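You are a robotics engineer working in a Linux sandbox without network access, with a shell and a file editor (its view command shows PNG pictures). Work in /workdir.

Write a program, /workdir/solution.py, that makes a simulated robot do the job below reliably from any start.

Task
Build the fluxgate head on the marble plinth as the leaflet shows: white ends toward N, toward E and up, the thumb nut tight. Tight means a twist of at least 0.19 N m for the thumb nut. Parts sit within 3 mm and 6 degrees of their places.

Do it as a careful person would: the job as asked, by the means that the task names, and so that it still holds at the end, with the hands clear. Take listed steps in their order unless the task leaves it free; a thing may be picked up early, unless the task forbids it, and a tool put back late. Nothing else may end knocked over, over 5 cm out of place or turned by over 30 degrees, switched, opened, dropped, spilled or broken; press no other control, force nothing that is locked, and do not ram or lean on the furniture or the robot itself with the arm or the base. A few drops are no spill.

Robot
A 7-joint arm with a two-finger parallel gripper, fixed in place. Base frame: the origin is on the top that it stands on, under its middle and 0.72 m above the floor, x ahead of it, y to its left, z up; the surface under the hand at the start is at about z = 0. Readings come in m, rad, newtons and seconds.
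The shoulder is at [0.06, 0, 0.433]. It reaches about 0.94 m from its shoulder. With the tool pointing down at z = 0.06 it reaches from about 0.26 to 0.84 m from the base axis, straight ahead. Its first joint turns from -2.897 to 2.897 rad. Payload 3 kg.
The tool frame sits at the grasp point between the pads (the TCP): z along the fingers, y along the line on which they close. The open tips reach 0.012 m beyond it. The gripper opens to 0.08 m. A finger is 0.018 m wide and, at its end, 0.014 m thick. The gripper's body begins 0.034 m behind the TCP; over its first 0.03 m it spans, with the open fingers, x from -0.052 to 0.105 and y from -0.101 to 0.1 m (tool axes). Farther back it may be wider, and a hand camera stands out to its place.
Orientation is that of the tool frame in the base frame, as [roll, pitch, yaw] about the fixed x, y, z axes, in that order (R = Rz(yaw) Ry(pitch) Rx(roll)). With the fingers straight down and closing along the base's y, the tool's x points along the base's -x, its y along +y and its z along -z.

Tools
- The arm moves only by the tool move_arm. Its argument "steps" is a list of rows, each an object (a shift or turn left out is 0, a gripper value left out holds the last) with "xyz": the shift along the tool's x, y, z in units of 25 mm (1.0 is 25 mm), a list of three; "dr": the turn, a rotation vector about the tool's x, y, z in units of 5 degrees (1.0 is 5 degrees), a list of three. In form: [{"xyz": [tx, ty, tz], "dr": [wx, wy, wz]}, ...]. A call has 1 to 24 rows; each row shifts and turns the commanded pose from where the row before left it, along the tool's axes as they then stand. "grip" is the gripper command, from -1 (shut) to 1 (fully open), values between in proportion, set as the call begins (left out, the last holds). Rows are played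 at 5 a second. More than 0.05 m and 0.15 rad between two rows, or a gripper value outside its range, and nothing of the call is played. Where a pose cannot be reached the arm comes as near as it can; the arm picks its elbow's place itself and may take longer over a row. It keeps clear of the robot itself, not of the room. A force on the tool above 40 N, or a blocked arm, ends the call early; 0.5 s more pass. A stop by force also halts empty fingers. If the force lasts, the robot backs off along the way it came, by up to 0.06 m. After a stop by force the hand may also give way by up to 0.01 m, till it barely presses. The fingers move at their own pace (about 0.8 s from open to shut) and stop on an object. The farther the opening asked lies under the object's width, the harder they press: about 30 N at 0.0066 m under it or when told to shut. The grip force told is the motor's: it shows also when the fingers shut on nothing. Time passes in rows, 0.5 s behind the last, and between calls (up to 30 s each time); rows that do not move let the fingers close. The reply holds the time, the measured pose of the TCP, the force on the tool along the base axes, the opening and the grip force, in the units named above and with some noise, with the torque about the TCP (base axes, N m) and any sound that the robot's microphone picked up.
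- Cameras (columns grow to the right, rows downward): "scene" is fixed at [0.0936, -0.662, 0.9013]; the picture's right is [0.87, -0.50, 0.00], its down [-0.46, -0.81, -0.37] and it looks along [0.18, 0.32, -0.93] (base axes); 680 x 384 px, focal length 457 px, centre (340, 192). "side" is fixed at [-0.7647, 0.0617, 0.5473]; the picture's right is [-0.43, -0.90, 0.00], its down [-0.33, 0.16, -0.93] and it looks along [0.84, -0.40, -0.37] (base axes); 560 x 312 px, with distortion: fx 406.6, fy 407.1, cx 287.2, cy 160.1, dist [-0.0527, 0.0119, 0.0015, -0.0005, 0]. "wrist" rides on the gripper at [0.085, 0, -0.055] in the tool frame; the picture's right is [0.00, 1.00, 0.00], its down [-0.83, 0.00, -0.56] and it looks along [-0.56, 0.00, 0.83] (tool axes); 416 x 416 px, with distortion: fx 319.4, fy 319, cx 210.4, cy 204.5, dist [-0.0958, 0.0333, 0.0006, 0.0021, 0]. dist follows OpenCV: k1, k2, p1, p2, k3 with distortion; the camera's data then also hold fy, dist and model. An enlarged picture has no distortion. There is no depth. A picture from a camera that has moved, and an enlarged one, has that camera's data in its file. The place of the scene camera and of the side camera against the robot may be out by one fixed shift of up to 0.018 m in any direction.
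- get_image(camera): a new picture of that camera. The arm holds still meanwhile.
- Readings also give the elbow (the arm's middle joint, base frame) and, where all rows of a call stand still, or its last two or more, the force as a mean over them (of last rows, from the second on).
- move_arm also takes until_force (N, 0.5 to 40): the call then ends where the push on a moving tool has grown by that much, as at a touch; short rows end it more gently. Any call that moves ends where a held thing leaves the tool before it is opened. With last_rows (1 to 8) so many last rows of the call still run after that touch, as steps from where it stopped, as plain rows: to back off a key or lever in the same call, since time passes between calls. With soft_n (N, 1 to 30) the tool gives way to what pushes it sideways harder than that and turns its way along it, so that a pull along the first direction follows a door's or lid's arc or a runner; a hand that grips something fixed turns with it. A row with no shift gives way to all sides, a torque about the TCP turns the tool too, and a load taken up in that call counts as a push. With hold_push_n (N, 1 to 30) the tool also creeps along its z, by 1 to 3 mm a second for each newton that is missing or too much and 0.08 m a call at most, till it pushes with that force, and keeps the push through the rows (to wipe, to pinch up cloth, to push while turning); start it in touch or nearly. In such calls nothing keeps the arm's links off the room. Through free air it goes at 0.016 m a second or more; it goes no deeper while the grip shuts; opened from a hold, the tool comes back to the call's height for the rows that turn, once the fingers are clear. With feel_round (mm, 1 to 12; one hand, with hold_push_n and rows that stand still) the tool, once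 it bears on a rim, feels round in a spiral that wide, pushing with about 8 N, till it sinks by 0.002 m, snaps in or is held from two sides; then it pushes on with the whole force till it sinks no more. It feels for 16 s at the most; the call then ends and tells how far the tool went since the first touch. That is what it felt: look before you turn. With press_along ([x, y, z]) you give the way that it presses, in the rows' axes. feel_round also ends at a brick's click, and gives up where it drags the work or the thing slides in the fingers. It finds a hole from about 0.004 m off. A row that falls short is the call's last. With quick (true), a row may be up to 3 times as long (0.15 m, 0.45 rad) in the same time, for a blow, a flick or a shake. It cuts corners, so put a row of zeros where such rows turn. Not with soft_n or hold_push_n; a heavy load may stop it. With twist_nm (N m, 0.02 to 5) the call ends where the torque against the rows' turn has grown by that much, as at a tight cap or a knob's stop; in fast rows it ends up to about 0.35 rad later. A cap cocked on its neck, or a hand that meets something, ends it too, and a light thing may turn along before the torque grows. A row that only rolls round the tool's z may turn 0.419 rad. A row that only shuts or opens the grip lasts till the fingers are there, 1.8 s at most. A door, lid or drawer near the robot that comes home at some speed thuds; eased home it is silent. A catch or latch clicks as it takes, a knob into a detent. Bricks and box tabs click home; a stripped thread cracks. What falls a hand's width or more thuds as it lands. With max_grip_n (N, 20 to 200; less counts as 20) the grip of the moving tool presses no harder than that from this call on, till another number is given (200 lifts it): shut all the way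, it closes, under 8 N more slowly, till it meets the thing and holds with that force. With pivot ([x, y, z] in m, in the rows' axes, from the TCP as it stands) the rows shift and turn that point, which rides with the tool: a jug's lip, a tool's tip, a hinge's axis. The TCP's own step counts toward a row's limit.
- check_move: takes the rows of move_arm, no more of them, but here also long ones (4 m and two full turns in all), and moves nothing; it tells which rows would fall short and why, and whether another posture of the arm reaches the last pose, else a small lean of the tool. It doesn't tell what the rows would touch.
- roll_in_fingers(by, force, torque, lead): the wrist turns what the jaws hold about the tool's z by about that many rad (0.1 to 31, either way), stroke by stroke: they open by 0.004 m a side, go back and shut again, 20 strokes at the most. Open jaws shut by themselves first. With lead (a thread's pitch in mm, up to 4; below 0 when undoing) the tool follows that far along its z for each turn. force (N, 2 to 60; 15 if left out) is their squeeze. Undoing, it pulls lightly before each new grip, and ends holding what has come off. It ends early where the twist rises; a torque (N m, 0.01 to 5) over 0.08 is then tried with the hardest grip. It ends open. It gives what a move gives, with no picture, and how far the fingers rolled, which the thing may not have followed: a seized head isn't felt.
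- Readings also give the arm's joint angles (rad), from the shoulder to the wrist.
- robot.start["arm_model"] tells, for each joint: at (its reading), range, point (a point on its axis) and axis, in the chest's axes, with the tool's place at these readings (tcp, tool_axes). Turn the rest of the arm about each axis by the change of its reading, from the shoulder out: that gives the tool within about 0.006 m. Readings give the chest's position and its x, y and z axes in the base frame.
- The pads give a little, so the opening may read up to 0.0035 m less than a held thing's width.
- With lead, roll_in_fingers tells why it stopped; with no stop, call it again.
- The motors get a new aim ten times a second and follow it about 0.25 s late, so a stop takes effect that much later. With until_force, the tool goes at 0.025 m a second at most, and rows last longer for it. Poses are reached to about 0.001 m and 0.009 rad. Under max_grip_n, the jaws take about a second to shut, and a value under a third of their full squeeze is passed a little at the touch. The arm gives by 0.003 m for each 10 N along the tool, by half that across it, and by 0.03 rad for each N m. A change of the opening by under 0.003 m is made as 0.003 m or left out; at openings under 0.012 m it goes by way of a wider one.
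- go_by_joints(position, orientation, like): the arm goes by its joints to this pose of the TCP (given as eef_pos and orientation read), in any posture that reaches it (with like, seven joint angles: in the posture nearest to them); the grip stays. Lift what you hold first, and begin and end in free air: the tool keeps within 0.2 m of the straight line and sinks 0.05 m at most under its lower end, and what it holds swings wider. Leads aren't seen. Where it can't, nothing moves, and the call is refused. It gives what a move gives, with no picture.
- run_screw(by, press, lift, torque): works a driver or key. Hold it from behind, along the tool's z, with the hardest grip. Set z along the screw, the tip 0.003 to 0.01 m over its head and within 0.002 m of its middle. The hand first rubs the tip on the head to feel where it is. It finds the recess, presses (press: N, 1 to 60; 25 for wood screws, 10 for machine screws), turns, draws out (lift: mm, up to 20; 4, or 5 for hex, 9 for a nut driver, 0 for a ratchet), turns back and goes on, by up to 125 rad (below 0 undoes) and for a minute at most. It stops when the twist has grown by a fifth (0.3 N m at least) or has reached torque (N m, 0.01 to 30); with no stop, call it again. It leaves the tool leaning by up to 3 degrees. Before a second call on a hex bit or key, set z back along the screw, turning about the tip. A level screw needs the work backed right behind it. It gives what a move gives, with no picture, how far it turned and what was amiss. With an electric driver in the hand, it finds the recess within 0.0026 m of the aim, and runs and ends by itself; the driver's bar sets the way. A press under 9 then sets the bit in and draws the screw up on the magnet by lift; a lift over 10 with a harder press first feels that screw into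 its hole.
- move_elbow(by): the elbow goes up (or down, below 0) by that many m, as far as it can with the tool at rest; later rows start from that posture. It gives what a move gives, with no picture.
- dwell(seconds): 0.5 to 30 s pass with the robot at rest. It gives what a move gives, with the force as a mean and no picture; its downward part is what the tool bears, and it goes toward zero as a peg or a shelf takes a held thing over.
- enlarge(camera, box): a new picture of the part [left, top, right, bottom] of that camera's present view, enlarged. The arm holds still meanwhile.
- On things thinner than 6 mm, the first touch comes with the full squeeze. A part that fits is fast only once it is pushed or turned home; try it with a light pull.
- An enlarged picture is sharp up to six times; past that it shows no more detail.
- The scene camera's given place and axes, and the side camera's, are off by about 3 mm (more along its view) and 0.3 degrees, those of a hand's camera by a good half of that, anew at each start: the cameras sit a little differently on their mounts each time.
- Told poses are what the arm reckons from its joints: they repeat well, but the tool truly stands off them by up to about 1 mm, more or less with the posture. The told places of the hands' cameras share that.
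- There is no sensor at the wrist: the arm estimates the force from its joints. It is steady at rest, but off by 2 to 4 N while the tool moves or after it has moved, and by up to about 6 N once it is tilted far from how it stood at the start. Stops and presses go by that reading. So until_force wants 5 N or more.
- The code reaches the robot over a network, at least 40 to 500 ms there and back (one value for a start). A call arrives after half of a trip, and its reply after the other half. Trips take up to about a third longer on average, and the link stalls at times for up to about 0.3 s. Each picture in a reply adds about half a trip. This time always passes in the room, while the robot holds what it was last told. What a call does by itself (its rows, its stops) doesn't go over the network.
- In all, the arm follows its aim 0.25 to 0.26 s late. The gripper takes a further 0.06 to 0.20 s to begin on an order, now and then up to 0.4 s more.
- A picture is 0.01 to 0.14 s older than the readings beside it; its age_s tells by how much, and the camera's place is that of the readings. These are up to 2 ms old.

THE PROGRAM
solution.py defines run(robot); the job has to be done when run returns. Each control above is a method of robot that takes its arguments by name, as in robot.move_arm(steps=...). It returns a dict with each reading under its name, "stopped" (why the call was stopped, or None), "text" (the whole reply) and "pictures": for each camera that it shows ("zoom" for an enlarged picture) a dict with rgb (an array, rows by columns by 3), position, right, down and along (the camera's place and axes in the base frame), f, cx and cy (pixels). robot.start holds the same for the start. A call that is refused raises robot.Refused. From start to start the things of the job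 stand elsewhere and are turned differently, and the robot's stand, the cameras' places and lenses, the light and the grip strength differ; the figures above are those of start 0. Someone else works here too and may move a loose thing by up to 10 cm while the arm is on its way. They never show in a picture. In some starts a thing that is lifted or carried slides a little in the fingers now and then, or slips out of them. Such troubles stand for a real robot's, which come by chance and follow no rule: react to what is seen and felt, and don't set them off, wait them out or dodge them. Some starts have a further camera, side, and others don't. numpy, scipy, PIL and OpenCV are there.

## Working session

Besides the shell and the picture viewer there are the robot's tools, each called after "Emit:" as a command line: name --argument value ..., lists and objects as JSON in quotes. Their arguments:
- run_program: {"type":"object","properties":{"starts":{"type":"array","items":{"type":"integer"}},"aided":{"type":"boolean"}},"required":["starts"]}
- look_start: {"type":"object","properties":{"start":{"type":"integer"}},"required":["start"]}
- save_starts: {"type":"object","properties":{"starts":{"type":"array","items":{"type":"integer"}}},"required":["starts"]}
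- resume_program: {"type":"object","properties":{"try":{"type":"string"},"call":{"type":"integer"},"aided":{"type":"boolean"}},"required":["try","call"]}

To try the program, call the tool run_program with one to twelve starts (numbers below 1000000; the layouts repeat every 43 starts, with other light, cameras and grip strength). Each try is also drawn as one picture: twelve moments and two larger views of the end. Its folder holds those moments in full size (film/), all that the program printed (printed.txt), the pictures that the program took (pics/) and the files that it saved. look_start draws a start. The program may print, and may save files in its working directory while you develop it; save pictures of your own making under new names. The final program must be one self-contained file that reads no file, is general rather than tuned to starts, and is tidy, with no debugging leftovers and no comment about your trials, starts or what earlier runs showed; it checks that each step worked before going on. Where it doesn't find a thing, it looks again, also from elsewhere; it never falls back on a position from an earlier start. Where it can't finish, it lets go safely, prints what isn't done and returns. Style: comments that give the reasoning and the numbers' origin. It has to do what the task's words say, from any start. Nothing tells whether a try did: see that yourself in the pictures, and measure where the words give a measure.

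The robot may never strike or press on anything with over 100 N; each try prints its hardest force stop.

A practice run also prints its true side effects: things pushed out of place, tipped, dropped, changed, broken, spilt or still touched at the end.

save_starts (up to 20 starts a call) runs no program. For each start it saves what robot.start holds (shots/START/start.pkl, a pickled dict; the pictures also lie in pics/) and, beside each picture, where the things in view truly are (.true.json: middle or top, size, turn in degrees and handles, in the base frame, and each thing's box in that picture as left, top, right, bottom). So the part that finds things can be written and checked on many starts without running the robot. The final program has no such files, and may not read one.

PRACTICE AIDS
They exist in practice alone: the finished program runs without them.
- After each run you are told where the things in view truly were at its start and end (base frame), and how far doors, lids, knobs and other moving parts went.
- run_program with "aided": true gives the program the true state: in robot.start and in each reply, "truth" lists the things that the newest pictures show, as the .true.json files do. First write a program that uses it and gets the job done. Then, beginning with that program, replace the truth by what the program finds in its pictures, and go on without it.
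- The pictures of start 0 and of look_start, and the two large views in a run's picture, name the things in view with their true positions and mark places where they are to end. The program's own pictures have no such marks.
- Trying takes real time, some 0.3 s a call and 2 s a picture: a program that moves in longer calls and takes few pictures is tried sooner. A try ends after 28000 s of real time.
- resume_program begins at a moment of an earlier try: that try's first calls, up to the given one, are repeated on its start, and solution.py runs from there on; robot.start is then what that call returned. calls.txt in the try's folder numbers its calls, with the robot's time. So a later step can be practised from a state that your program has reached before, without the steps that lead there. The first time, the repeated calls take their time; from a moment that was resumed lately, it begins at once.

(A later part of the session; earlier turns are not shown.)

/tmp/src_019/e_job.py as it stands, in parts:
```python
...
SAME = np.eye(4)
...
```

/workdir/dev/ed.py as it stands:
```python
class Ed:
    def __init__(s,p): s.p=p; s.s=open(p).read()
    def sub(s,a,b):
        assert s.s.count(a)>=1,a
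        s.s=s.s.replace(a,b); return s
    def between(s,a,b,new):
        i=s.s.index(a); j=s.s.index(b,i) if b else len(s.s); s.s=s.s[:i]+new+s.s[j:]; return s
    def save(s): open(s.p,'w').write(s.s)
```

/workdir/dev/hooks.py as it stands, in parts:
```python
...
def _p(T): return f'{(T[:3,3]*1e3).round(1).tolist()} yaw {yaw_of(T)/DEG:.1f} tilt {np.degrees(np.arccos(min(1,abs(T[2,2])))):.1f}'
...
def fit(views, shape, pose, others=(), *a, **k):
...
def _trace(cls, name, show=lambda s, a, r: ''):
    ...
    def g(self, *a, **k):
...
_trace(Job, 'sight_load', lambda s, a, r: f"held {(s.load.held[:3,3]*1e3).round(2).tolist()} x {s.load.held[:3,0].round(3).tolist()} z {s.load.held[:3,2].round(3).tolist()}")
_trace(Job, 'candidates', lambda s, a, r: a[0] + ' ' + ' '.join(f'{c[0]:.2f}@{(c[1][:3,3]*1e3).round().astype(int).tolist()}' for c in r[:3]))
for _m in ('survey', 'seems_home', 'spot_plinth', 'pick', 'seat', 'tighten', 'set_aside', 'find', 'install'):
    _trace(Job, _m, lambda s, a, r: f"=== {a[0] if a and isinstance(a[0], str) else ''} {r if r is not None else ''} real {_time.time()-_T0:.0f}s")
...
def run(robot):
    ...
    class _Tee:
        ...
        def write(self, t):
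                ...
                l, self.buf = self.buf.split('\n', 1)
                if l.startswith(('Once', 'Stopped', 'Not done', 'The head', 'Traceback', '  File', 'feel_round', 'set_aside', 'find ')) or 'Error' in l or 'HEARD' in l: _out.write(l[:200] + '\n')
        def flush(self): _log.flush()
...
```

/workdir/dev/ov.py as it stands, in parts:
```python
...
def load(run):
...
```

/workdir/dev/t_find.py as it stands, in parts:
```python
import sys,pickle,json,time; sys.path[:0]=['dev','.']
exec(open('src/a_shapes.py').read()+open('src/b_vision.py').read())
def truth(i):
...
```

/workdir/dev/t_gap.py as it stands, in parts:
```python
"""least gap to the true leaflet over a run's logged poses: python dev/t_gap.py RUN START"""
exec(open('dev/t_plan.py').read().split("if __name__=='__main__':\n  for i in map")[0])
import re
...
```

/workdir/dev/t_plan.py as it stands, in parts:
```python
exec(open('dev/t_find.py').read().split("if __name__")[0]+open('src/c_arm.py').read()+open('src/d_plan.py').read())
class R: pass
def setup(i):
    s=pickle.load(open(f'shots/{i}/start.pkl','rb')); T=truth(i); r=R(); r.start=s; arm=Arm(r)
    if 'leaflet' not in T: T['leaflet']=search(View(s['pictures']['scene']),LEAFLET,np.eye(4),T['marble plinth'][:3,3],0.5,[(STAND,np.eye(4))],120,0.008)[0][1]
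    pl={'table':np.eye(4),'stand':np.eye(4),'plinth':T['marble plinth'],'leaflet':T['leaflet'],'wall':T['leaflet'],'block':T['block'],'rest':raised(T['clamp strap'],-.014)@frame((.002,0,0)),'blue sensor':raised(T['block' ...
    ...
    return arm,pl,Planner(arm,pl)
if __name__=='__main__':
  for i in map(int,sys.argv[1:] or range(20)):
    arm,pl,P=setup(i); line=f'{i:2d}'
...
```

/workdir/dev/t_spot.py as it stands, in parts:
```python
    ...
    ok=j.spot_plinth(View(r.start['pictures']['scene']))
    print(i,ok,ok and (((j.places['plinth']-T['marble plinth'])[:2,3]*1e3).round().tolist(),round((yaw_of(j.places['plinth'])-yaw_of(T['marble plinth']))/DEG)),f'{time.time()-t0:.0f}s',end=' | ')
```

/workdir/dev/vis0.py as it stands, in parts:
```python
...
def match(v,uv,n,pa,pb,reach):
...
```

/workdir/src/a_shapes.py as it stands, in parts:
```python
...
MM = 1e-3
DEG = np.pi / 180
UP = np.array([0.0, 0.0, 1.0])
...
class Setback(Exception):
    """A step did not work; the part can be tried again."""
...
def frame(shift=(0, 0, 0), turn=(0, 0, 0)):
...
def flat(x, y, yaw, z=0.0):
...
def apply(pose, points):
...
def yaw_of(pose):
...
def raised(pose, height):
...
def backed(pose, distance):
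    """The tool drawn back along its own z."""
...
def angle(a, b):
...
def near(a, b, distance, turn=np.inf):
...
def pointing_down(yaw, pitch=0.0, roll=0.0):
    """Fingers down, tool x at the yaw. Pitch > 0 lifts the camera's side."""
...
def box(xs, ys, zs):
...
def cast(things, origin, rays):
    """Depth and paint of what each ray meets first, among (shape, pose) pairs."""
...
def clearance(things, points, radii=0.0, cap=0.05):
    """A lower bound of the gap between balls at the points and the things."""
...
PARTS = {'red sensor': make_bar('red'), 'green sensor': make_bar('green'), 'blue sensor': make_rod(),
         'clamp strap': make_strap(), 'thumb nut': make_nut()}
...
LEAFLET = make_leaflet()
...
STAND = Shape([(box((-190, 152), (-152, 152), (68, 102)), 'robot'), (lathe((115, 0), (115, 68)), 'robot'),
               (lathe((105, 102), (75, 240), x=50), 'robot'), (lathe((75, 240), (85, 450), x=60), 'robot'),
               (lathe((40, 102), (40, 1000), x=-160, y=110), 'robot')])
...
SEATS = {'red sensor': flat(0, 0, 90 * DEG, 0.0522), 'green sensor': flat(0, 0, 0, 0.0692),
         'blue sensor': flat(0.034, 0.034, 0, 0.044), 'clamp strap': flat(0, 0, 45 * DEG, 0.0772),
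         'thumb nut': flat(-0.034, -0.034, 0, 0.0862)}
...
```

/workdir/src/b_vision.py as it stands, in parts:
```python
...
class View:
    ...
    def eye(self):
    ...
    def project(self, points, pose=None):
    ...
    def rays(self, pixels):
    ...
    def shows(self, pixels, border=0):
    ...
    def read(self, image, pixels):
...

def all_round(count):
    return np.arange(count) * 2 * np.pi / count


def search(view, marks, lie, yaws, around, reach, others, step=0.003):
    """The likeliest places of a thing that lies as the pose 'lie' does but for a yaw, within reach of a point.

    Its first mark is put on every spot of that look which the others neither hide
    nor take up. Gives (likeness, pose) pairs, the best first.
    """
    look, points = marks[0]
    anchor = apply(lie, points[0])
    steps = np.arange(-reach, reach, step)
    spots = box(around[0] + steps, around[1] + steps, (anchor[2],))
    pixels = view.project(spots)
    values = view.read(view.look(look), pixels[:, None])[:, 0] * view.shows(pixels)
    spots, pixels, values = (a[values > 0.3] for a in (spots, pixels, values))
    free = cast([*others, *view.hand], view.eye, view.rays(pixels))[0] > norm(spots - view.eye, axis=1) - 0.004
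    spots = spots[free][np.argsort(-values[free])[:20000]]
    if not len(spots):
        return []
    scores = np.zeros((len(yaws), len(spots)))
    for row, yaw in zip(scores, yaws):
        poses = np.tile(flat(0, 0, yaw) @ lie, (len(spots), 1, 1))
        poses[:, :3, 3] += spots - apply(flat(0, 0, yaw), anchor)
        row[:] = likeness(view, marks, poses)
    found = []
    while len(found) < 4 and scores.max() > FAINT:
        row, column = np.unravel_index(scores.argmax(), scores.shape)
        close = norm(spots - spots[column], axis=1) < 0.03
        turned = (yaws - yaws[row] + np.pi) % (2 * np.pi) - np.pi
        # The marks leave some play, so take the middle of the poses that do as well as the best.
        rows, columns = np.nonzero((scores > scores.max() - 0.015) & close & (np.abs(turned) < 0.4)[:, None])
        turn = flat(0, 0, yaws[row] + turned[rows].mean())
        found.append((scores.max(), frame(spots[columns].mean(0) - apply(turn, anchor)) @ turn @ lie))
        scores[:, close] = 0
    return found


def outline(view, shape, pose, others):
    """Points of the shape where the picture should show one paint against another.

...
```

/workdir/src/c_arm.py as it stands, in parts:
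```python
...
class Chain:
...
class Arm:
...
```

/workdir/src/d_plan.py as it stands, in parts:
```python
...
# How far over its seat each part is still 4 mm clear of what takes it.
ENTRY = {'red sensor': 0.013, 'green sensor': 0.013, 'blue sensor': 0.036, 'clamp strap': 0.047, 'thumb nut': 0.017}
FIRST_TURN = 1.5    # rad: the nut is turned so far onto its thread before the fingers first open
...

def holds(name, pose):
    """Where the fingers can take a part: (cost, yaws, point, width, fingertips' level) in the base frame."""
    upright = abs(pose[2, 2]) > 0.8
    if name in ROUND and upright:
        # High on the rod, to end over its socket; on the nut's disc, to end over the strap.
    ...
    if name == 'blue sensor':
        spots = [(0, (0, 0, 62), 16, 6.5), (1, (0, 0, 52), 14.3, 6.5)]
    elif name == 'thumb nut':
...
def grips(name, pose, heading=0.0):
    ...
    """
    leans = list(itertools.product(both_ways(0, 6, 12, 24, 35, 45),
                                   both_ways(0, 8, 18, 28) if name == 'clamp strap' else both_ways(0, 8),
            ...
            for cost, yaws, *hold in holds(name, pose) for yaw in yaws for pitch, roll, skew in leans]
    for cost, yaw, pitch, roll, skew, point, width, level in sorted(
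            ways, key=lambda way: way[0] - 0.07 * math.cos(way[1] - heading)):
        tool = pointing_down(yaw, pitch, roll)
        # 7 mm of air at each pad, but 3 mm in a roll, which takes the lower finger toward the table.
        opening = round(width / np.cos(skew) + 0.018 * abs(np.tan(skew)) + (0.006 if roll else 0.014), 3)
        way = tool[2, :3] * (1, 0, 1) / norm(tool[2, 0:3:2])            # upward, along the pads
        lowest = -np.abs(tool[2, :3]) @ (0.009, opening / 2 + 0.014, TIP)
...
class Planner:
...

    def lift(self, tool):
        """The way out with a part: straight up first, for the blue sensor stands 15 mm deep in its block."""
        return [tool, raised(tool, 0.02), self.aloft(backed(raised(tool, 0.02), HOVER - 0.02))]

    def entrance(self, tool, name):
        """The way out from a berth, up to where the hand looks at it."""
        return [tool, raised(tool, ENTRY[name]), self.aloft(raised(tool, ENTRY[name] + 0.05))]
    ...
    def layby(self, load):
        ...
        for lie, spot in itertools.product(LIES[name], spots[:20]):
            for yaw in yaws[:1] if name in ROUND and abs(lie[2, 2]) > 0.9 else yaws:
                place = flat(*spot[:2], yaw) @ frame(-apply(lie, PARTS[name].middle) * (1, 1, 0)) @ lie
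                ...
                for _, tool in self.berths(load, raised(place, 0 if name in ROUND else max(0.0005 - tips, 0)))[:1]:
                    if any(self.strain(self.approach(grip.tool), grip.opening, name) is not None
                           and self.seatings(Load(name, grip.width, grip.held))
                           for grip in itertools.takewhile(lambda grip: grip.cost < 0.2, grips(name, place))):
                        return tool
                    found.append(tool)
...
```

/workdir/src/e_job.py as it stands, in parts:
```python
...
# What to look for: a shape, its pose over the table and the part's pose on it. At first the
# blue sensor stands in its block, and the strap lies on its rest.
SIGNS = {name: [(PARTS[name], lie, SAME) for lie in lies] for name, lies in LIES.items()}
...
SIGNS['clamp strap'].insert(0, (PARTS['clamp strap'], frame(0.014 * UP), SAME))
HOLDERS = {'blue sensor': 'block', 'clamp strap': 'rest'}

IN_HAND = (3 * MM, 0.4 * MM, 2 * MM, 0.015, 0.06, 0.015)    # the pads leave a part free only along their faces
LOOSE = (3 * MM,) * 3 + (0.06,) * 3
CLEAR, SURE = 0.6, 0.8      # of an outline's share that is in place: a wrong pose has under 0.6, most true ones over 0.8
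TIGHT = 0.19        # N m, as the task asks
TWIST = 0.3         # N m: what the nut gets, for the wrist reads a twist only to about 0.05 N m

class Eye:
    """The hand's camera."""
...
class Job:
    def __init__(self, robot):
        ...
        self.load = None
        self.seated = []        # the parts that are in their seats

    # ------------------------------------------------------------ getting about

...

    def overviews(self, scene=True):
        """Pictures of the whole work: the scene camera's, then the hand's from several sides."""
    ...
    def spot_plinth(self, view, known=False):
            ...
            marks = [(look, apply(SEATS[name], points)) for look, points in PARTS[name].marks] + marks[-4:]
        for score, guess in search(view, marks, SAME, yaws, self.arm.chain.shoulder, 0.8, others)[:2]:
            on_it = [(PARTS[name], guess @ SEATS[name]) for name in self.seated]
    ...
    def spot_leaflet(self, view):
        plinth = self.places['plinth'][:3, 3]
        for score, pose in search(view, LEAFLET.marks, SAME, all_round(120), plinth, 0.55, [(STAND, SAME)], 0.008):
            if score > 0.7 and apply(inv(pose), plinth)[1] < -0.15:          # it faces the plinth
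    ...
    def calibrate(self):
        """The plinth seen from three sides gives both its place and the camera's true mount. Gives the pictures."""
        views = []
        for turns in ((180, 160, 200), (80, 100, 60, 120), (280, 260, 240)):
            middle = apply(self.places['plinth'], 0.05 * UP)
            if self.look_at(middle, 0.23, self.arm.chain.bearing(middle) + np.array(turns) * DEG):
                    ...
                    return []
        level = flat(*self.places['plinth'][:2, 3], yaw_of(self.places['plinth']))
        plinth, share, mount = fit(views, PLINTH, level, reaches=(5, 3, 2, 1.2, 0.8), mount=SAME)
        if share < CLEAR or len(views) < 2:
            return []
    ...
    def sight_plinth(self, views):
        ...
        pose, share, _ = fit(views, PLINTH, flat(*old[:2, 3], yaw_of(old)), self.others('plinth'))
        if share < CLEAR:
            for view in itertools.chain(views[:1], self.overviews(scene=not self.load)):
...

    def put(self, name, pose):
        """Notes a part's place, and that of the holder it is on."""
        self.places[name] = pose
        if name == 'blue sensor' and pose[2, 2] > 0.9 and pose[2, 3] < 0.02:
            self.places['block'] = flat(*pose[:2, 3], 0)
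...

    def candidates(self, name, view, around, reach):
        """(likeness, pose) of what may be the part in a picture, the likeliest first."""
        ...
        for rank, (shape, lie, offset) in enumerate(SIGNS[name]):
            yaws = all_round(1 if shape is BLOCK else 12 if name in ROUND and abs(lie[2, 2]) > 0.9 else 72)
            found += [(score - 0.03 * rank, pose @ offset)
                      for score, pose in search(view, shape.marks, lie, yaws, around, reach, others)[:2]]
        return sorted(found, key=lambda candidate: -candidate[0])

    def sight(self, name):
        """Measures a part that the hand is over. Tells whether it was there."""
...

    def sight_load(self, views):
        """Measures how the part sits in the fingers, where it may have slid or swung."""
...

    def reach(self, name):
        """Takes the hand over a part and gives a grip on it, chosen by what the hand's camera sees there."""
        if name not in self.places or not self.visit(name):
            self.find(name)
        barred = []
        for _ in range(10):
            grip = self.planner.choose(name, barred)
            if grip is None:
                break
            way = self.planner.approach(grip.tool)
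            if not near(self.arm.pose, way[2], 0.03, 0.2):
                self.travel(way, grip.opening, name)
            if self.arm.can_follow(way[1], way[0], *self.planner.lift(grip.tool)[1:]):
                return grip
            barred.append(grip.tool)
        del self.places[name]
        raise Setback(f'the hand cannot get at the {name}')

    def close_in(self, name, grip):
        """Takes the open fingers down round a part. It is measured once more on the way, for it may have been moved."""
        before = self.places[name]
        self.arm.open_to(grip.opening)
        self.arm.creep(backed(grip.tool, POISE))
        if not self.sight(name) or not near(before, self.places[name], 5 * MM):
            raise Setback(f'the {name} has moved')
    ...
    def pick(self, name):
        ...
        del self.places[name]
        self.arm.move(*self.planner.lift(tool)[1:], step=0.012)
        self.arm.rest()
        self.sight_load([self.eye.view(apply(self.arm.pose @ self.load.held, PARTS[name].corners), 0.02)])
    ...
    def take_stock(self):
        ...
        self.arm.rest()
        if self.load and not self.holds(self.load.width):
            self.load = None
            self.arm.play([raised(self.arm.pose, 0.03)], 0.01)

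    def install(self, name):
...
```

```bash
cd /workdir && cp -r src /tmp/src_020 && python - <<'E'
import sys; sys.path.insert(0,'dev')
from ed import Ed
e=Ed('src/b_vision.py')
e.between("def all_round(count):","def outline(",'''def all_round(count):
    return np.arange(count) * 2 * np.pi / count


def headings(yaws, *lies):
    return np.array([flat(0, 0, yaw) @ lie for lie in lies or [SAME] for yaw in yaws])


def search(views, marks, turns, around, reach, others, step=0.003, heights=None):
    """The likeliest poses of a thing within reach of a point, as (likeness, pose) pairs, the best first.

    Its first mark is put on every spot of that look which the others neither hide nor take
    up, and the thing is tried there in each of the turns. The spots are as high as the turns
    have that mark, or at the given heights; to tell those apart, two views have to agree.
    """
    look, points = marks[0]
    anchors = turns[:, :3, :3] @ points[0] + turns[:, :3, 3]
    steps = np.arange(-reach, reach, step)
    spots = box(around[0] + steps, around[1] + steps, anchors[:1, 2] if heights is None else heights)
    values = np.zeros((len(views), len(spots)))
    for row, view in zip(values, views):
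        pixels = view.project(spots)
        row[:] = view.read(view.look(look), pixels[:, None])[:, 0] * view.shows(pixels)
        lit = row > 0.3
        row[lit] *= (cast([*others, *view.hand], view.eye, view.rays(pixels[lit]))[0]
                     > norm(spots[lit] - view.eye, axis=1) - 0.004)
    values = np.sort(values, axis=0)[-2:].min(0)
    spots = spots[np.argsort(-values)[:min(np.sum(values > 0.3), 20000)]]
    if not len(spots):
        return []
    scores = np.zeros((len(turns), len(spots)))
    for row, turn, anchor in zip(scores, turns, anchors):
        poses = np.tile(turn, (len(spots), 1, 1))
        poses[:, :3, 3] += spots - anchor
        row[:] = np.sort([likeness(view, marks, poses) for view in views], axis=0)[-2:].mean(0)
    found, turns = [], Rotation.from_matrix(turns[:, :3, :3])
    while len(found) < 3 and scores.max() > FAINT:
        row, column = np.unravel_index(scores.argmax(), scores.shape)
        close = norm(spots - spots[column], axis=1) < 0.03
        alike = (turns * turns[row].inv()).magnitude() < 0.4
        # The marks leave some play, so take the middle of the poses that do as well as the best.
        rows, columns = np.nonzero((scores > scores.max() - 0.015) & close & alike[:, None])
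        turn = turns[rows].mean()
        found.append((scores.max(), frame(spots[columns].mean(0) - turn.apply(points[0]), turn.as_rotvec())))
        scores[:, close] = 0
    return found


''').save()

e=Ed('src/d_plan.py')
e.sub('''        tool = pointing_down(yaw, pitch, roll)
''','''        tool = pointing_down(yaw, pitch, roll)
        if name in ROUND and angle(-tool[:3, 2], pose[:3, 2]) > max(angle(UP, pose[:3, 2]) - 30 * DEG, 50 * DEG):
            continue        # the hand could not stand it up
''')
e.between("    def lift(self","    def entrance(self",'''    def lift(self, tool):
        """The way out with a part: straight up first, and farther from the block or the plinth, which have holes."""
        rise = 0.05 if tool[2, 3] > 0.045 else 0.02
        return [tool, raised(tool, rise), self.aloft(backed(raised(tool, rise), HOVER - rise))]

''').save()

e=Ed('src/e_job.py')
e.sub('''HOLDERS = {'blue sensor': 'block', 'clamp strap': 'rest'}
''','''HOLDERS = {'blue sensor': 'block', 'clamp strap': 'rest'}
''')
e.sub('''LOOSE = (3 * MM,) * 3 + (0.06,) * 3
''','''LOOSE = (3 * MM,) * 3 + (0.06,) * 3
ANYHOW = (0.02,) * 3 + (0.3,) * 3
''')
e.sub('''class Eye:''','''def holder(name, pose):
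    """The place of the holder that a part's pose speaks for, if any."""
    if name == 'blue sensor' and pose[2, 2] > 0.98 and abs(pose[2, 3] - 0.005) < 0.0025:
        return {'block': flat(*pose[:2, 3], 0)}
    if name == 'clamp strap' and pose[2, 2] > 0.995 and abs(pose[2, 3] - 0.014) < 0.003:
        return {'rest': flat(*pose[:2, 3], yaw_of(pose)) @ frame((0.002, 0, 0))}
    return {}


def tumbles(name):
    """How a part may lie after a fall: the turns that its marks can tell apart, and those that only its outline can."""
    def tilts(*degrees):
        return [frame(turn=(0, tilt * DEG, 0)) for tilt in degrees]

    if name == 'thumb nut':
        turns, variants = headings([0]), [*tilts(0, 180), *headings(all_round(6), *tilts(35, 90))]
    elif name == 'blue sensor':
        turns, variants = headings(all_round(48), *tilts(*range(0, 151, 10))), [SAME]
    else:
        turns = headings(all_round(48), *tilts(*range(-50, 51, 10)))
        variants = headings(all_round(2 if name == 'clamp strap' else 1),
                            *[frame(turn=(roll * DEG, 0, 0)) for roll in (0, 25, -25, 50, -50)])
    return turns, [frame(PARTS[name].middle) @ variant @ frame(-PARTS[name].middle) for variant in variants]


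class Eye:''')
e.sub('''        self.seated = []        # the parts that are in their seats
''','''        self.seated = []        # the parts that are in their seats
        self.falls = {}         # where the hand was when it lost a part
''')
e.sub('''    def overviews(self''','''    def circle(self, point):
        """Pictures of a point from three sides, as far as the arm gets there."""
        for turns in ((180, 160, 200), (80, 100, 60, 120), (280, 260, 240)):
            if self.look_at(point, 0.23, self.arm.chain.bearing(point) + np.array(turns) * DEG):
                yield self.eye.view()

    def overviews(self''')
e.sub("search(view, marks, SAME, yaws, self.arm.chain.shoulder, 0.8, others)","search([view], marks, headings(yaws), self.arm.chain.shoulder, 0.8, others)")
e.sub("search(view, LEAFLET.marks, SAME, all_round(120), plinth, 0.55, [(STAND, SAME)], 0.008)","search([view], LEAFLET.marks, headings(all_round(120)), plinth, 0.55, [(STAND, SAME)], 0.008)")
e.sub("search(view, shape.marks, lie, yaws, around, reach, others)","search([view], shape.marks, headings(yaws, lie), around, reach, others)")
e.between('''        views = []
        for turns in ((180, 160, 200), (80, 100, 60, 120), (280, 260, 240)):
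            middle''',"        level = flat(",'''        views = list(self.circle(apply(self.places['plinth'], 0.05 * UP)))
        if len(views) < 2 or not self.spot_plinth(views[0], known=True):
            return []
''')
e.sub("if share < CLEAR or len(views) < 2:","if share < CLEAR:")
e.between("    def put(self","    def candidates(self",'''    def put(self, name, pose):
        self.places.update({name: pose, **holder(name, pose)})

''')
e.between("    def sight(self","    def sight_load(self",'''    def match(self, name, views, guesses, play):
        """Notes the part at the guess whose outline fits best, and tells whether any does."""
        shape, best = PARTS[name], (CLEAR, None)
        for guess in guesses:
            under = holder(name, guess)
            others = self.others(name, *under) + [(SHAPES[key], pose) for key, pose in under.items()]
            pose, share, _ = fit(views, shape, guess, others, play)
            if share > best[0] and apply(pose, shape.corners)[:, 2].min() > -2 * MM:
                best = share, pose
            if best[0] > SURE and len(views) == 1:
                break
        self.places.pop(name, None)
        if best[1] is not None:
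            self.put(name, best[1])
        return name in self.places

    def sight(self, name):
        """Measures a part that the hand is over. Tells whether it was there."""
        self.arm.rest()
        shape, old = PARTS[name], self.places[name]
        for reach in (0.025, 0.16):
            view = self.eye.view(apply(old, shape.corners) if reach < 0.1 else None, reach)
            found = self.candidates(name, view, apply(old, shape.middle), reach + shape.radius / 2)
            if self.match(name, [view], [old] + [pose for score, pose in found[:3] if score > 0.7], ON_TABLE):
                return True
        return False

    def examine(self, name, point):
        """Seeks a part that may lie anyhow near a point, also on other things. Tells whether it is there."""
        self.places.pop(name, None)
        views = list(self.circle(point))
        if len(views) < 2:
            return False
        turns, variants = tumbles(name)
        found = search(views, PARTS[name].marks, turns, point, 0.12, self.others(name), 0.004, np.arange(0.008, 0.12, 0.004))
        plain = [pose for view in views for score, pose in self.candidates(name, view, point, 0.12)[:1] if score > 0.7]
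        return self.match(name, views, plain + [pose @ variant for _, pose in found for variant in variants], ANYHOW)

    def find(self, name):
        """Looks over the whole work anew, and examines what may be the part, where it fell, and the plinth."""
        self.arm.open_to(0.08)      # out of the camera's way
        tried = []
        for view in self.overviews():
            self.spot_plinth(view, known=True)
            self.spot_parts(view)
            plinth = apply(self.places['plinth'], 0.04 * UP)
            clues = [(score, apply(pose, PARTS[name].middle)) for score, pose in self.candidates(name, view, plinth, 0.55)[:2]]
            for score, point in sorted([*clues, (0.85, self.falls.get(name, plinth)), (0.7, plinth)], key=lambda clue: -clue[0]):
                if score > 0.6 and all(norm(point - old) > 0.06 for old in tried):
                    tried.append(point)
                    if self.examine(name, point):
                        return
        raise Setback(f'the {name} is nowhere to be seen')

''')
e.between("    def reach(self","    def close_in(self",'''    def reach(self, name):
        """Takes the hand over a part and gives a grip on it, chosen by what the hand's camera sees there."""
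        barred, seen = [], False
        for _ in range(10):
            grip = self.planner.choose(name, barred) if name in self.places else None
            if grip is None and not seen:
                self.find(name)
                seen = True
                continue
            if grip is None:
                break
            way = self.planner.approach(grip.tool)
            if not near(self.arm.pose, way[2], 0.03, 0.2) or not seen:
                self.travel(way, grip.opening, name)
            if not seen:
                seen = self.sight(name)
            elif self.arm.can_follow(way[1], way[0], *self.planner.lift(grip.tool)[1:]):
                return grip
            else:
                barred.append(grip.tool)
        self.places.pop(name, None)
        raise Setback(f'the hand cannot get at the {name}')

''')
e.sub('''        self.arm.move(*self.planner.lift(tool)[1:], step=0.012)
''','''        _, clear, hover = self.planner.lift(tool)
        self.arm.creep(clear)
        self.arm.move(hover, step=0.012)
''')
e.sub('''        if self.load and not self.holds(self.load.width):
            self.load = None
''','''        if self.load and not self.holds(self.load.width):
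            self.falls[self.load.name] = self.arm.pose[:3, 3] * (1, 1, 0) + 0.03 * UP
            self.load = None
''')
e.save()
e=Ed('dev/hooks.py')
e.sub("'survey', 'seems_home',","'survey', 'examine', 'seems_home',")
e.sub("'feel_round', 'set_aside', 'find ')) or 'Error' in l or 'HEARD' in l","'DROP', 'set_aside', 'examine')) or 'Error' in l")
e.sub("l[:200]","l[:120]")
e.sub("""_trace(Job, 'candidates'""","""_trace(Job, 'match', lambda s, a, r: f"{a[0]} {_p(s.places[a[0]]) if r else None}")
_trace(Job, 'candidates'""")
e.save()
E
cat > dev/drops.py <<'E'


# ---------------------------------------------------------------- development: deliberate drops
_seat = Job.seat; _dropped = {}
def _drop_seat(self, tool):
    name = self.load.name
    rng = np.random.default_rng(int(abs(self.robot.start['pictures']['scene']['position'][0]) * 1e6) + len(name) * 7 + ord(name[0]))
    if name in _dropped or name not in DROP_PARTS: return _seat(self, tool)
    _dropped[name] = 1
    mode = rng.choice(DROP_MODES); way = self.planner.entrance(tool, name); shift = np.zeros(3)
    if mode == 'way':
        self.arm.move(self.planner.aloft(self.arm.pose, TRAVEL)); shift = (tool[:3, 3] - self.arm.pose[:3, 3]) * (1, 1, 0); shift *= .03 / norm(shift)
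    elif mode == 'over':
        back = (self.arm.pose[:3, 3] - tool[:3, 3]) * (1, 1, 0); back /= norm(back)
        self.travel([self.planner.aloft(frame(back * rng.uniform(.03, .1)) @ tool, TRAVEL + .03)], self.load.width, name); shift = -back * .03
    elif mode == 'look':
        self.travel(way, self.load.width, name)
    self.arm.play([frame(shift) @ self.arm.pose], 0.01, grip=(self.load.width + .008) / .04 - 1)
    self.arm.open_to(0)
    print(f'DROP {name} {mode} at {(self.arm.pose[:3,3]*1e3).round()}')
    raise Setback('dropped')
Job.seat = _drop_seat
DROP_PARTS = list(PARTS); DROP_MODES = ['lift', 'way', 'over', 'over', 'look']
E
./build.sh dev/hooks.py dev/drops.py && python dev/t_spot.py | cut -c1-400 && cat > dev/t_lying.py <<'E'
exec(open('dev/t_plan.py').read().split("if __name__=='__main__':\n  for i in map")[0].replace("exec(open('dev/t_find.py').read().split(\"if __name__\")[0]","exec(open('dev/t_find.py').read().split(\"if __name__\")[0]"))
rng=np.random.default_rng(1)
for i in (0,3,6,9,12,18):
    arm,pl,P=setup(i); n='blue sensor'
    for k in ('red sensor','green sensor'): pl[k]=pl['plinth']@SEATS[k]
    line=str(i)
    for _ in range(4):
        while 1:
            p=flat(*(pl['block'][:2,3]+rng.uniform(-.08,.08,2)),rng.uniform(0,6.3))@LIES[n][1]
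            if clearance(P.things(n,'table'),apply(p,PARTS[n].skin))>0.002: break
        pl[n]=p; t0=time.time(); g=P.choose(n)
        line+=' | NONE' if g is None else f' | {"ok" if P.seatings(Load(n,g.width,g.held)) else "RE"} c{g.cost:.1f} p{np.degrees(np.arcsin(g.tool[2,0])):.0f}'
        line+=f' {time.time()-t0:.0f}s'
    print(line,flush=True)
E
python dev/t_lying.py
```

```text
0 True ([-10.0, -8.0], 0) 0s | 1 True ([-16.0, -7.0], 0) 0s | 2 True ([-10.0, 1.0], 0) 0s | 3 True ([-4.0, -7.0], 0) 0s | 4 True ([6.0, -10.0], 0) 0s | 5 True ([-1.0, -12.0], 0) 0s | 6 True ([-3.0, -14.0], 0) 0s | 7 True ([13.0, 0.0], 0) 0s | 8 True ([-8.0, 0.0], 0) 0s | 9 True ([12.0, 8.0], 0) 0s | 10 True ([-6.0, 14.0], 0) 0s | 11 True ([8.0, -16.0], 0) 0s | 12 False False 0s | 13 True ([5.0, -8Traceback (most recent call last):
  File "/workdir/dev/t_lying.py", line 4, in <module>
    arm,pl,P=setup(i); n='blue sensor'
             ~~~~~^^^
  File "<string>", line 5, in setup
  File "<string>", line 490, in search
TypeError: 'Shape' object is not subscriptable
```

```bash
cd /workdir && sed -i "s/search(View(s\['pictures'\]\['scene'\]),LEAFLET,np.eye(4),T\['marble plinth'\]\[:3,3\],0.5,\[(STAND,np.eye(4))\],120,0.008)/search([View(s['pictures']['scene'])],LEAFLET.marks,headings(all_round(120)),T['marble plinth'][:3,3],0.5,[(STAND,np.eye(4))],0.008)/" dev/t_plan.py && OMP_NUM_THREADS=1 timeout 550 python dev/t_lying.py
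```

```text
0 | ok c4.3 p35 2s | NONE 0s | NONE 0s | NONE 0s
3 | NONE 0s | ok c2.3 p35 2s | NONE 0s | NONE 0s
6 | NONE 0s | NONE 0s | NONE 0s | ok c2.3 p35 2s
9 | NONE 0s | NONE 0s | ok c2.3 p35 2s | NONE 0s
12 | NONE 0s | NONE 0s | NONE 0s | NONE 0s
18 | ok c4.3 p35 1s | ok c5.3 p35 2s | ok c5.3 p35 1s | NONE 0s
```

```bash
cd /workdir && python - <<'E'
import sys; sys.path.insert(0,'dev')
from ed import Ed
e=Ed('src/d_plan.py')
e.between("        if name in ROUND and angle(-tool","        # 7 mm of air",'')
e.between("    leans = list(","    for cost, yaw, pitch, roll, skew, point",'''    def price(yaw, pitch, roll, skew):
        cost = (abs(pitch) / 15 + abs(roll) / 4 + abs(skew) / 10) / DEG
        if name in ROUND and pose[2, 2] < 0.5 and pointing_down(yaw, pitch)[:3, 2] @ pose[:3, 2] > -0.5:
            return cost + 6     # it has fallen over, and so held it cannot be stood up, only laid elsewhere
        return cost

    leans = list(itertools.product(both_ways(0, 6, 12, 24, 35, 45),
                                   both_ways(0, 8, 18, 28) if name == 'clamp strap' else both_ways(0, 8),
                                   both_ways(0) if name in ROUND else both_ways(0, 10, 20, 30, 45, 60)))
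    ways = [(cost + price(yaw, *lean), yaw, *lean, *hold)
            for cost, yaws, *hold in holds(name, pose) for yaw in yaws for lean in leans]
''')
e.sub('''                    if any(self.strain(self.approach(grip.tool), grip.opening, name) is not None
                           and self.seatings(Load(name, grip.width, grip.held))
                           for grip in itertools.takewhile(lambda grip: grip.cost < 0.2, grips(name, place))):
''','''                    _, plainest = next(itertools.groupby(grips(name, place), key=lambda grip: grip.cost))
                    if any(self.strain(self.approach(grip.tool), grip.opening, name) is not None
                           and self.seatings(Load(name, grip.width, grip.held)) for grip in plainest):
''')
e.save()
e=Ed('dev/t_lying.py')
e.sub("        line+=f' {time","""        if g is not None and not P.seatings(Load(n,g.width,g.held)):
            del pl[n]; arm.pose=P.lift(g.tool)[-1]; T=P.layby(Load(n,g.width,g.held)); pl[n]=T@g.held; g2=P.choose(n)
            line+=f' -> z{pl[n][2,2]:.1f} c{g2.cost:.1f} {bool(P.seatings(Load(n,g2.width,g2.held)))}'
        line+=f' {time""").save()
E
OMP_NUM_THREADS=1 timeout 550 python dev/t_lying.py
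```

```text
0 | ok c4.3 p35 3s | RE c7.0 p0 -> z0.0 c2.3 True 5s | NONE 0s | NONE 0s
3 | RE c6.0 p0 -> z0.0 c2.3 True 5s | ok c2.3 p35 2s | RE c6.8 p12 -> z0.0 c2.3 True 5s | RE c6.0 p0 -> z0.0 c2.3 True 7s
6 | NONE 0s | RE c7.0 p0 -> z0.0 c2.3 True 7s | RE c9.6 p24 -> z0.0 c2.3 True 4s | ok c2.3 p35 2s
9 | RE c9.8 p-12 -> z0.0 c2.3 True 4s | RE c8.0 p0 -> z0.0 c2.3 True 5s | ok c2.3 p35 3s | RE c7.6 p-24 -> z0.0 c2.3 True 5s
12 | RE c7.0 p0 -> z0.0 c2.3 True 6s | NONE 0s | RE c6.0 p0 -> z0.0 c2.3 True 6s | RE c6.0 p0 -> z0.0 c2.3 True 4s
18 | ok c4.3 p35 2s | ok c5.3 p35 2s | ok c5.3 p35 2s | RE c6.0 p0 -> z0.0 c2.3 True 5s
```

```bash
cd /workdir && python - <<'E'
import sys; sys.path.insert(0,'dev')
from ed import Ed
e=Ed('src/d_plan.py')
e.sub("spots = [(0, (0, 0, 62), 16, 6.5), (1, (0, 0, 52), 14.3, 6.5)]","spots = [(abs(z - 66) / 15, (0, 0, z), 14.3 if 28 < z < 54 else 16, 6.5) for z in (66, 52, 38, 24, 10)]")
e.sub("both_ways(0) if name in ROUND else both_ways(0, 10, 20, 30, 45, 60)))","both_ways(0) if upright(name, pose) else both_ways(0, 10, 20, 30, 45, 60)))")
e.sub('''    upright = abs(pose[2, 2]) > 0.8
    if name in ROUND and upright:''','''    if upright(name, pose):''')
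e.sub('''def holds(name, pose):''','''def upright(name, pose):
    """Whether it is a round part on end, which is the same from all sides."""
    return name in ROUND and abs(pose[2, 2]) > 0.8


def holds(name, pose):''')
e.sub("if name in ROUND and abs(lie[2, 2]) > 0.9 else yaws","if upright(name, lie) else yaws")
e.save()
Ed('src/e_job.py').sub("12 if name in ROUND and abs(lie[2, 2]) > 0.9 else 72","12 if upright(name, lie) else 72").save()
E
OMP_NUM_THREADS=1 timeout 550 python dev/t_lying.py | grep -c NONE; ./build.sh dev/hooks.py dev/drops.py
```

```text
2
```

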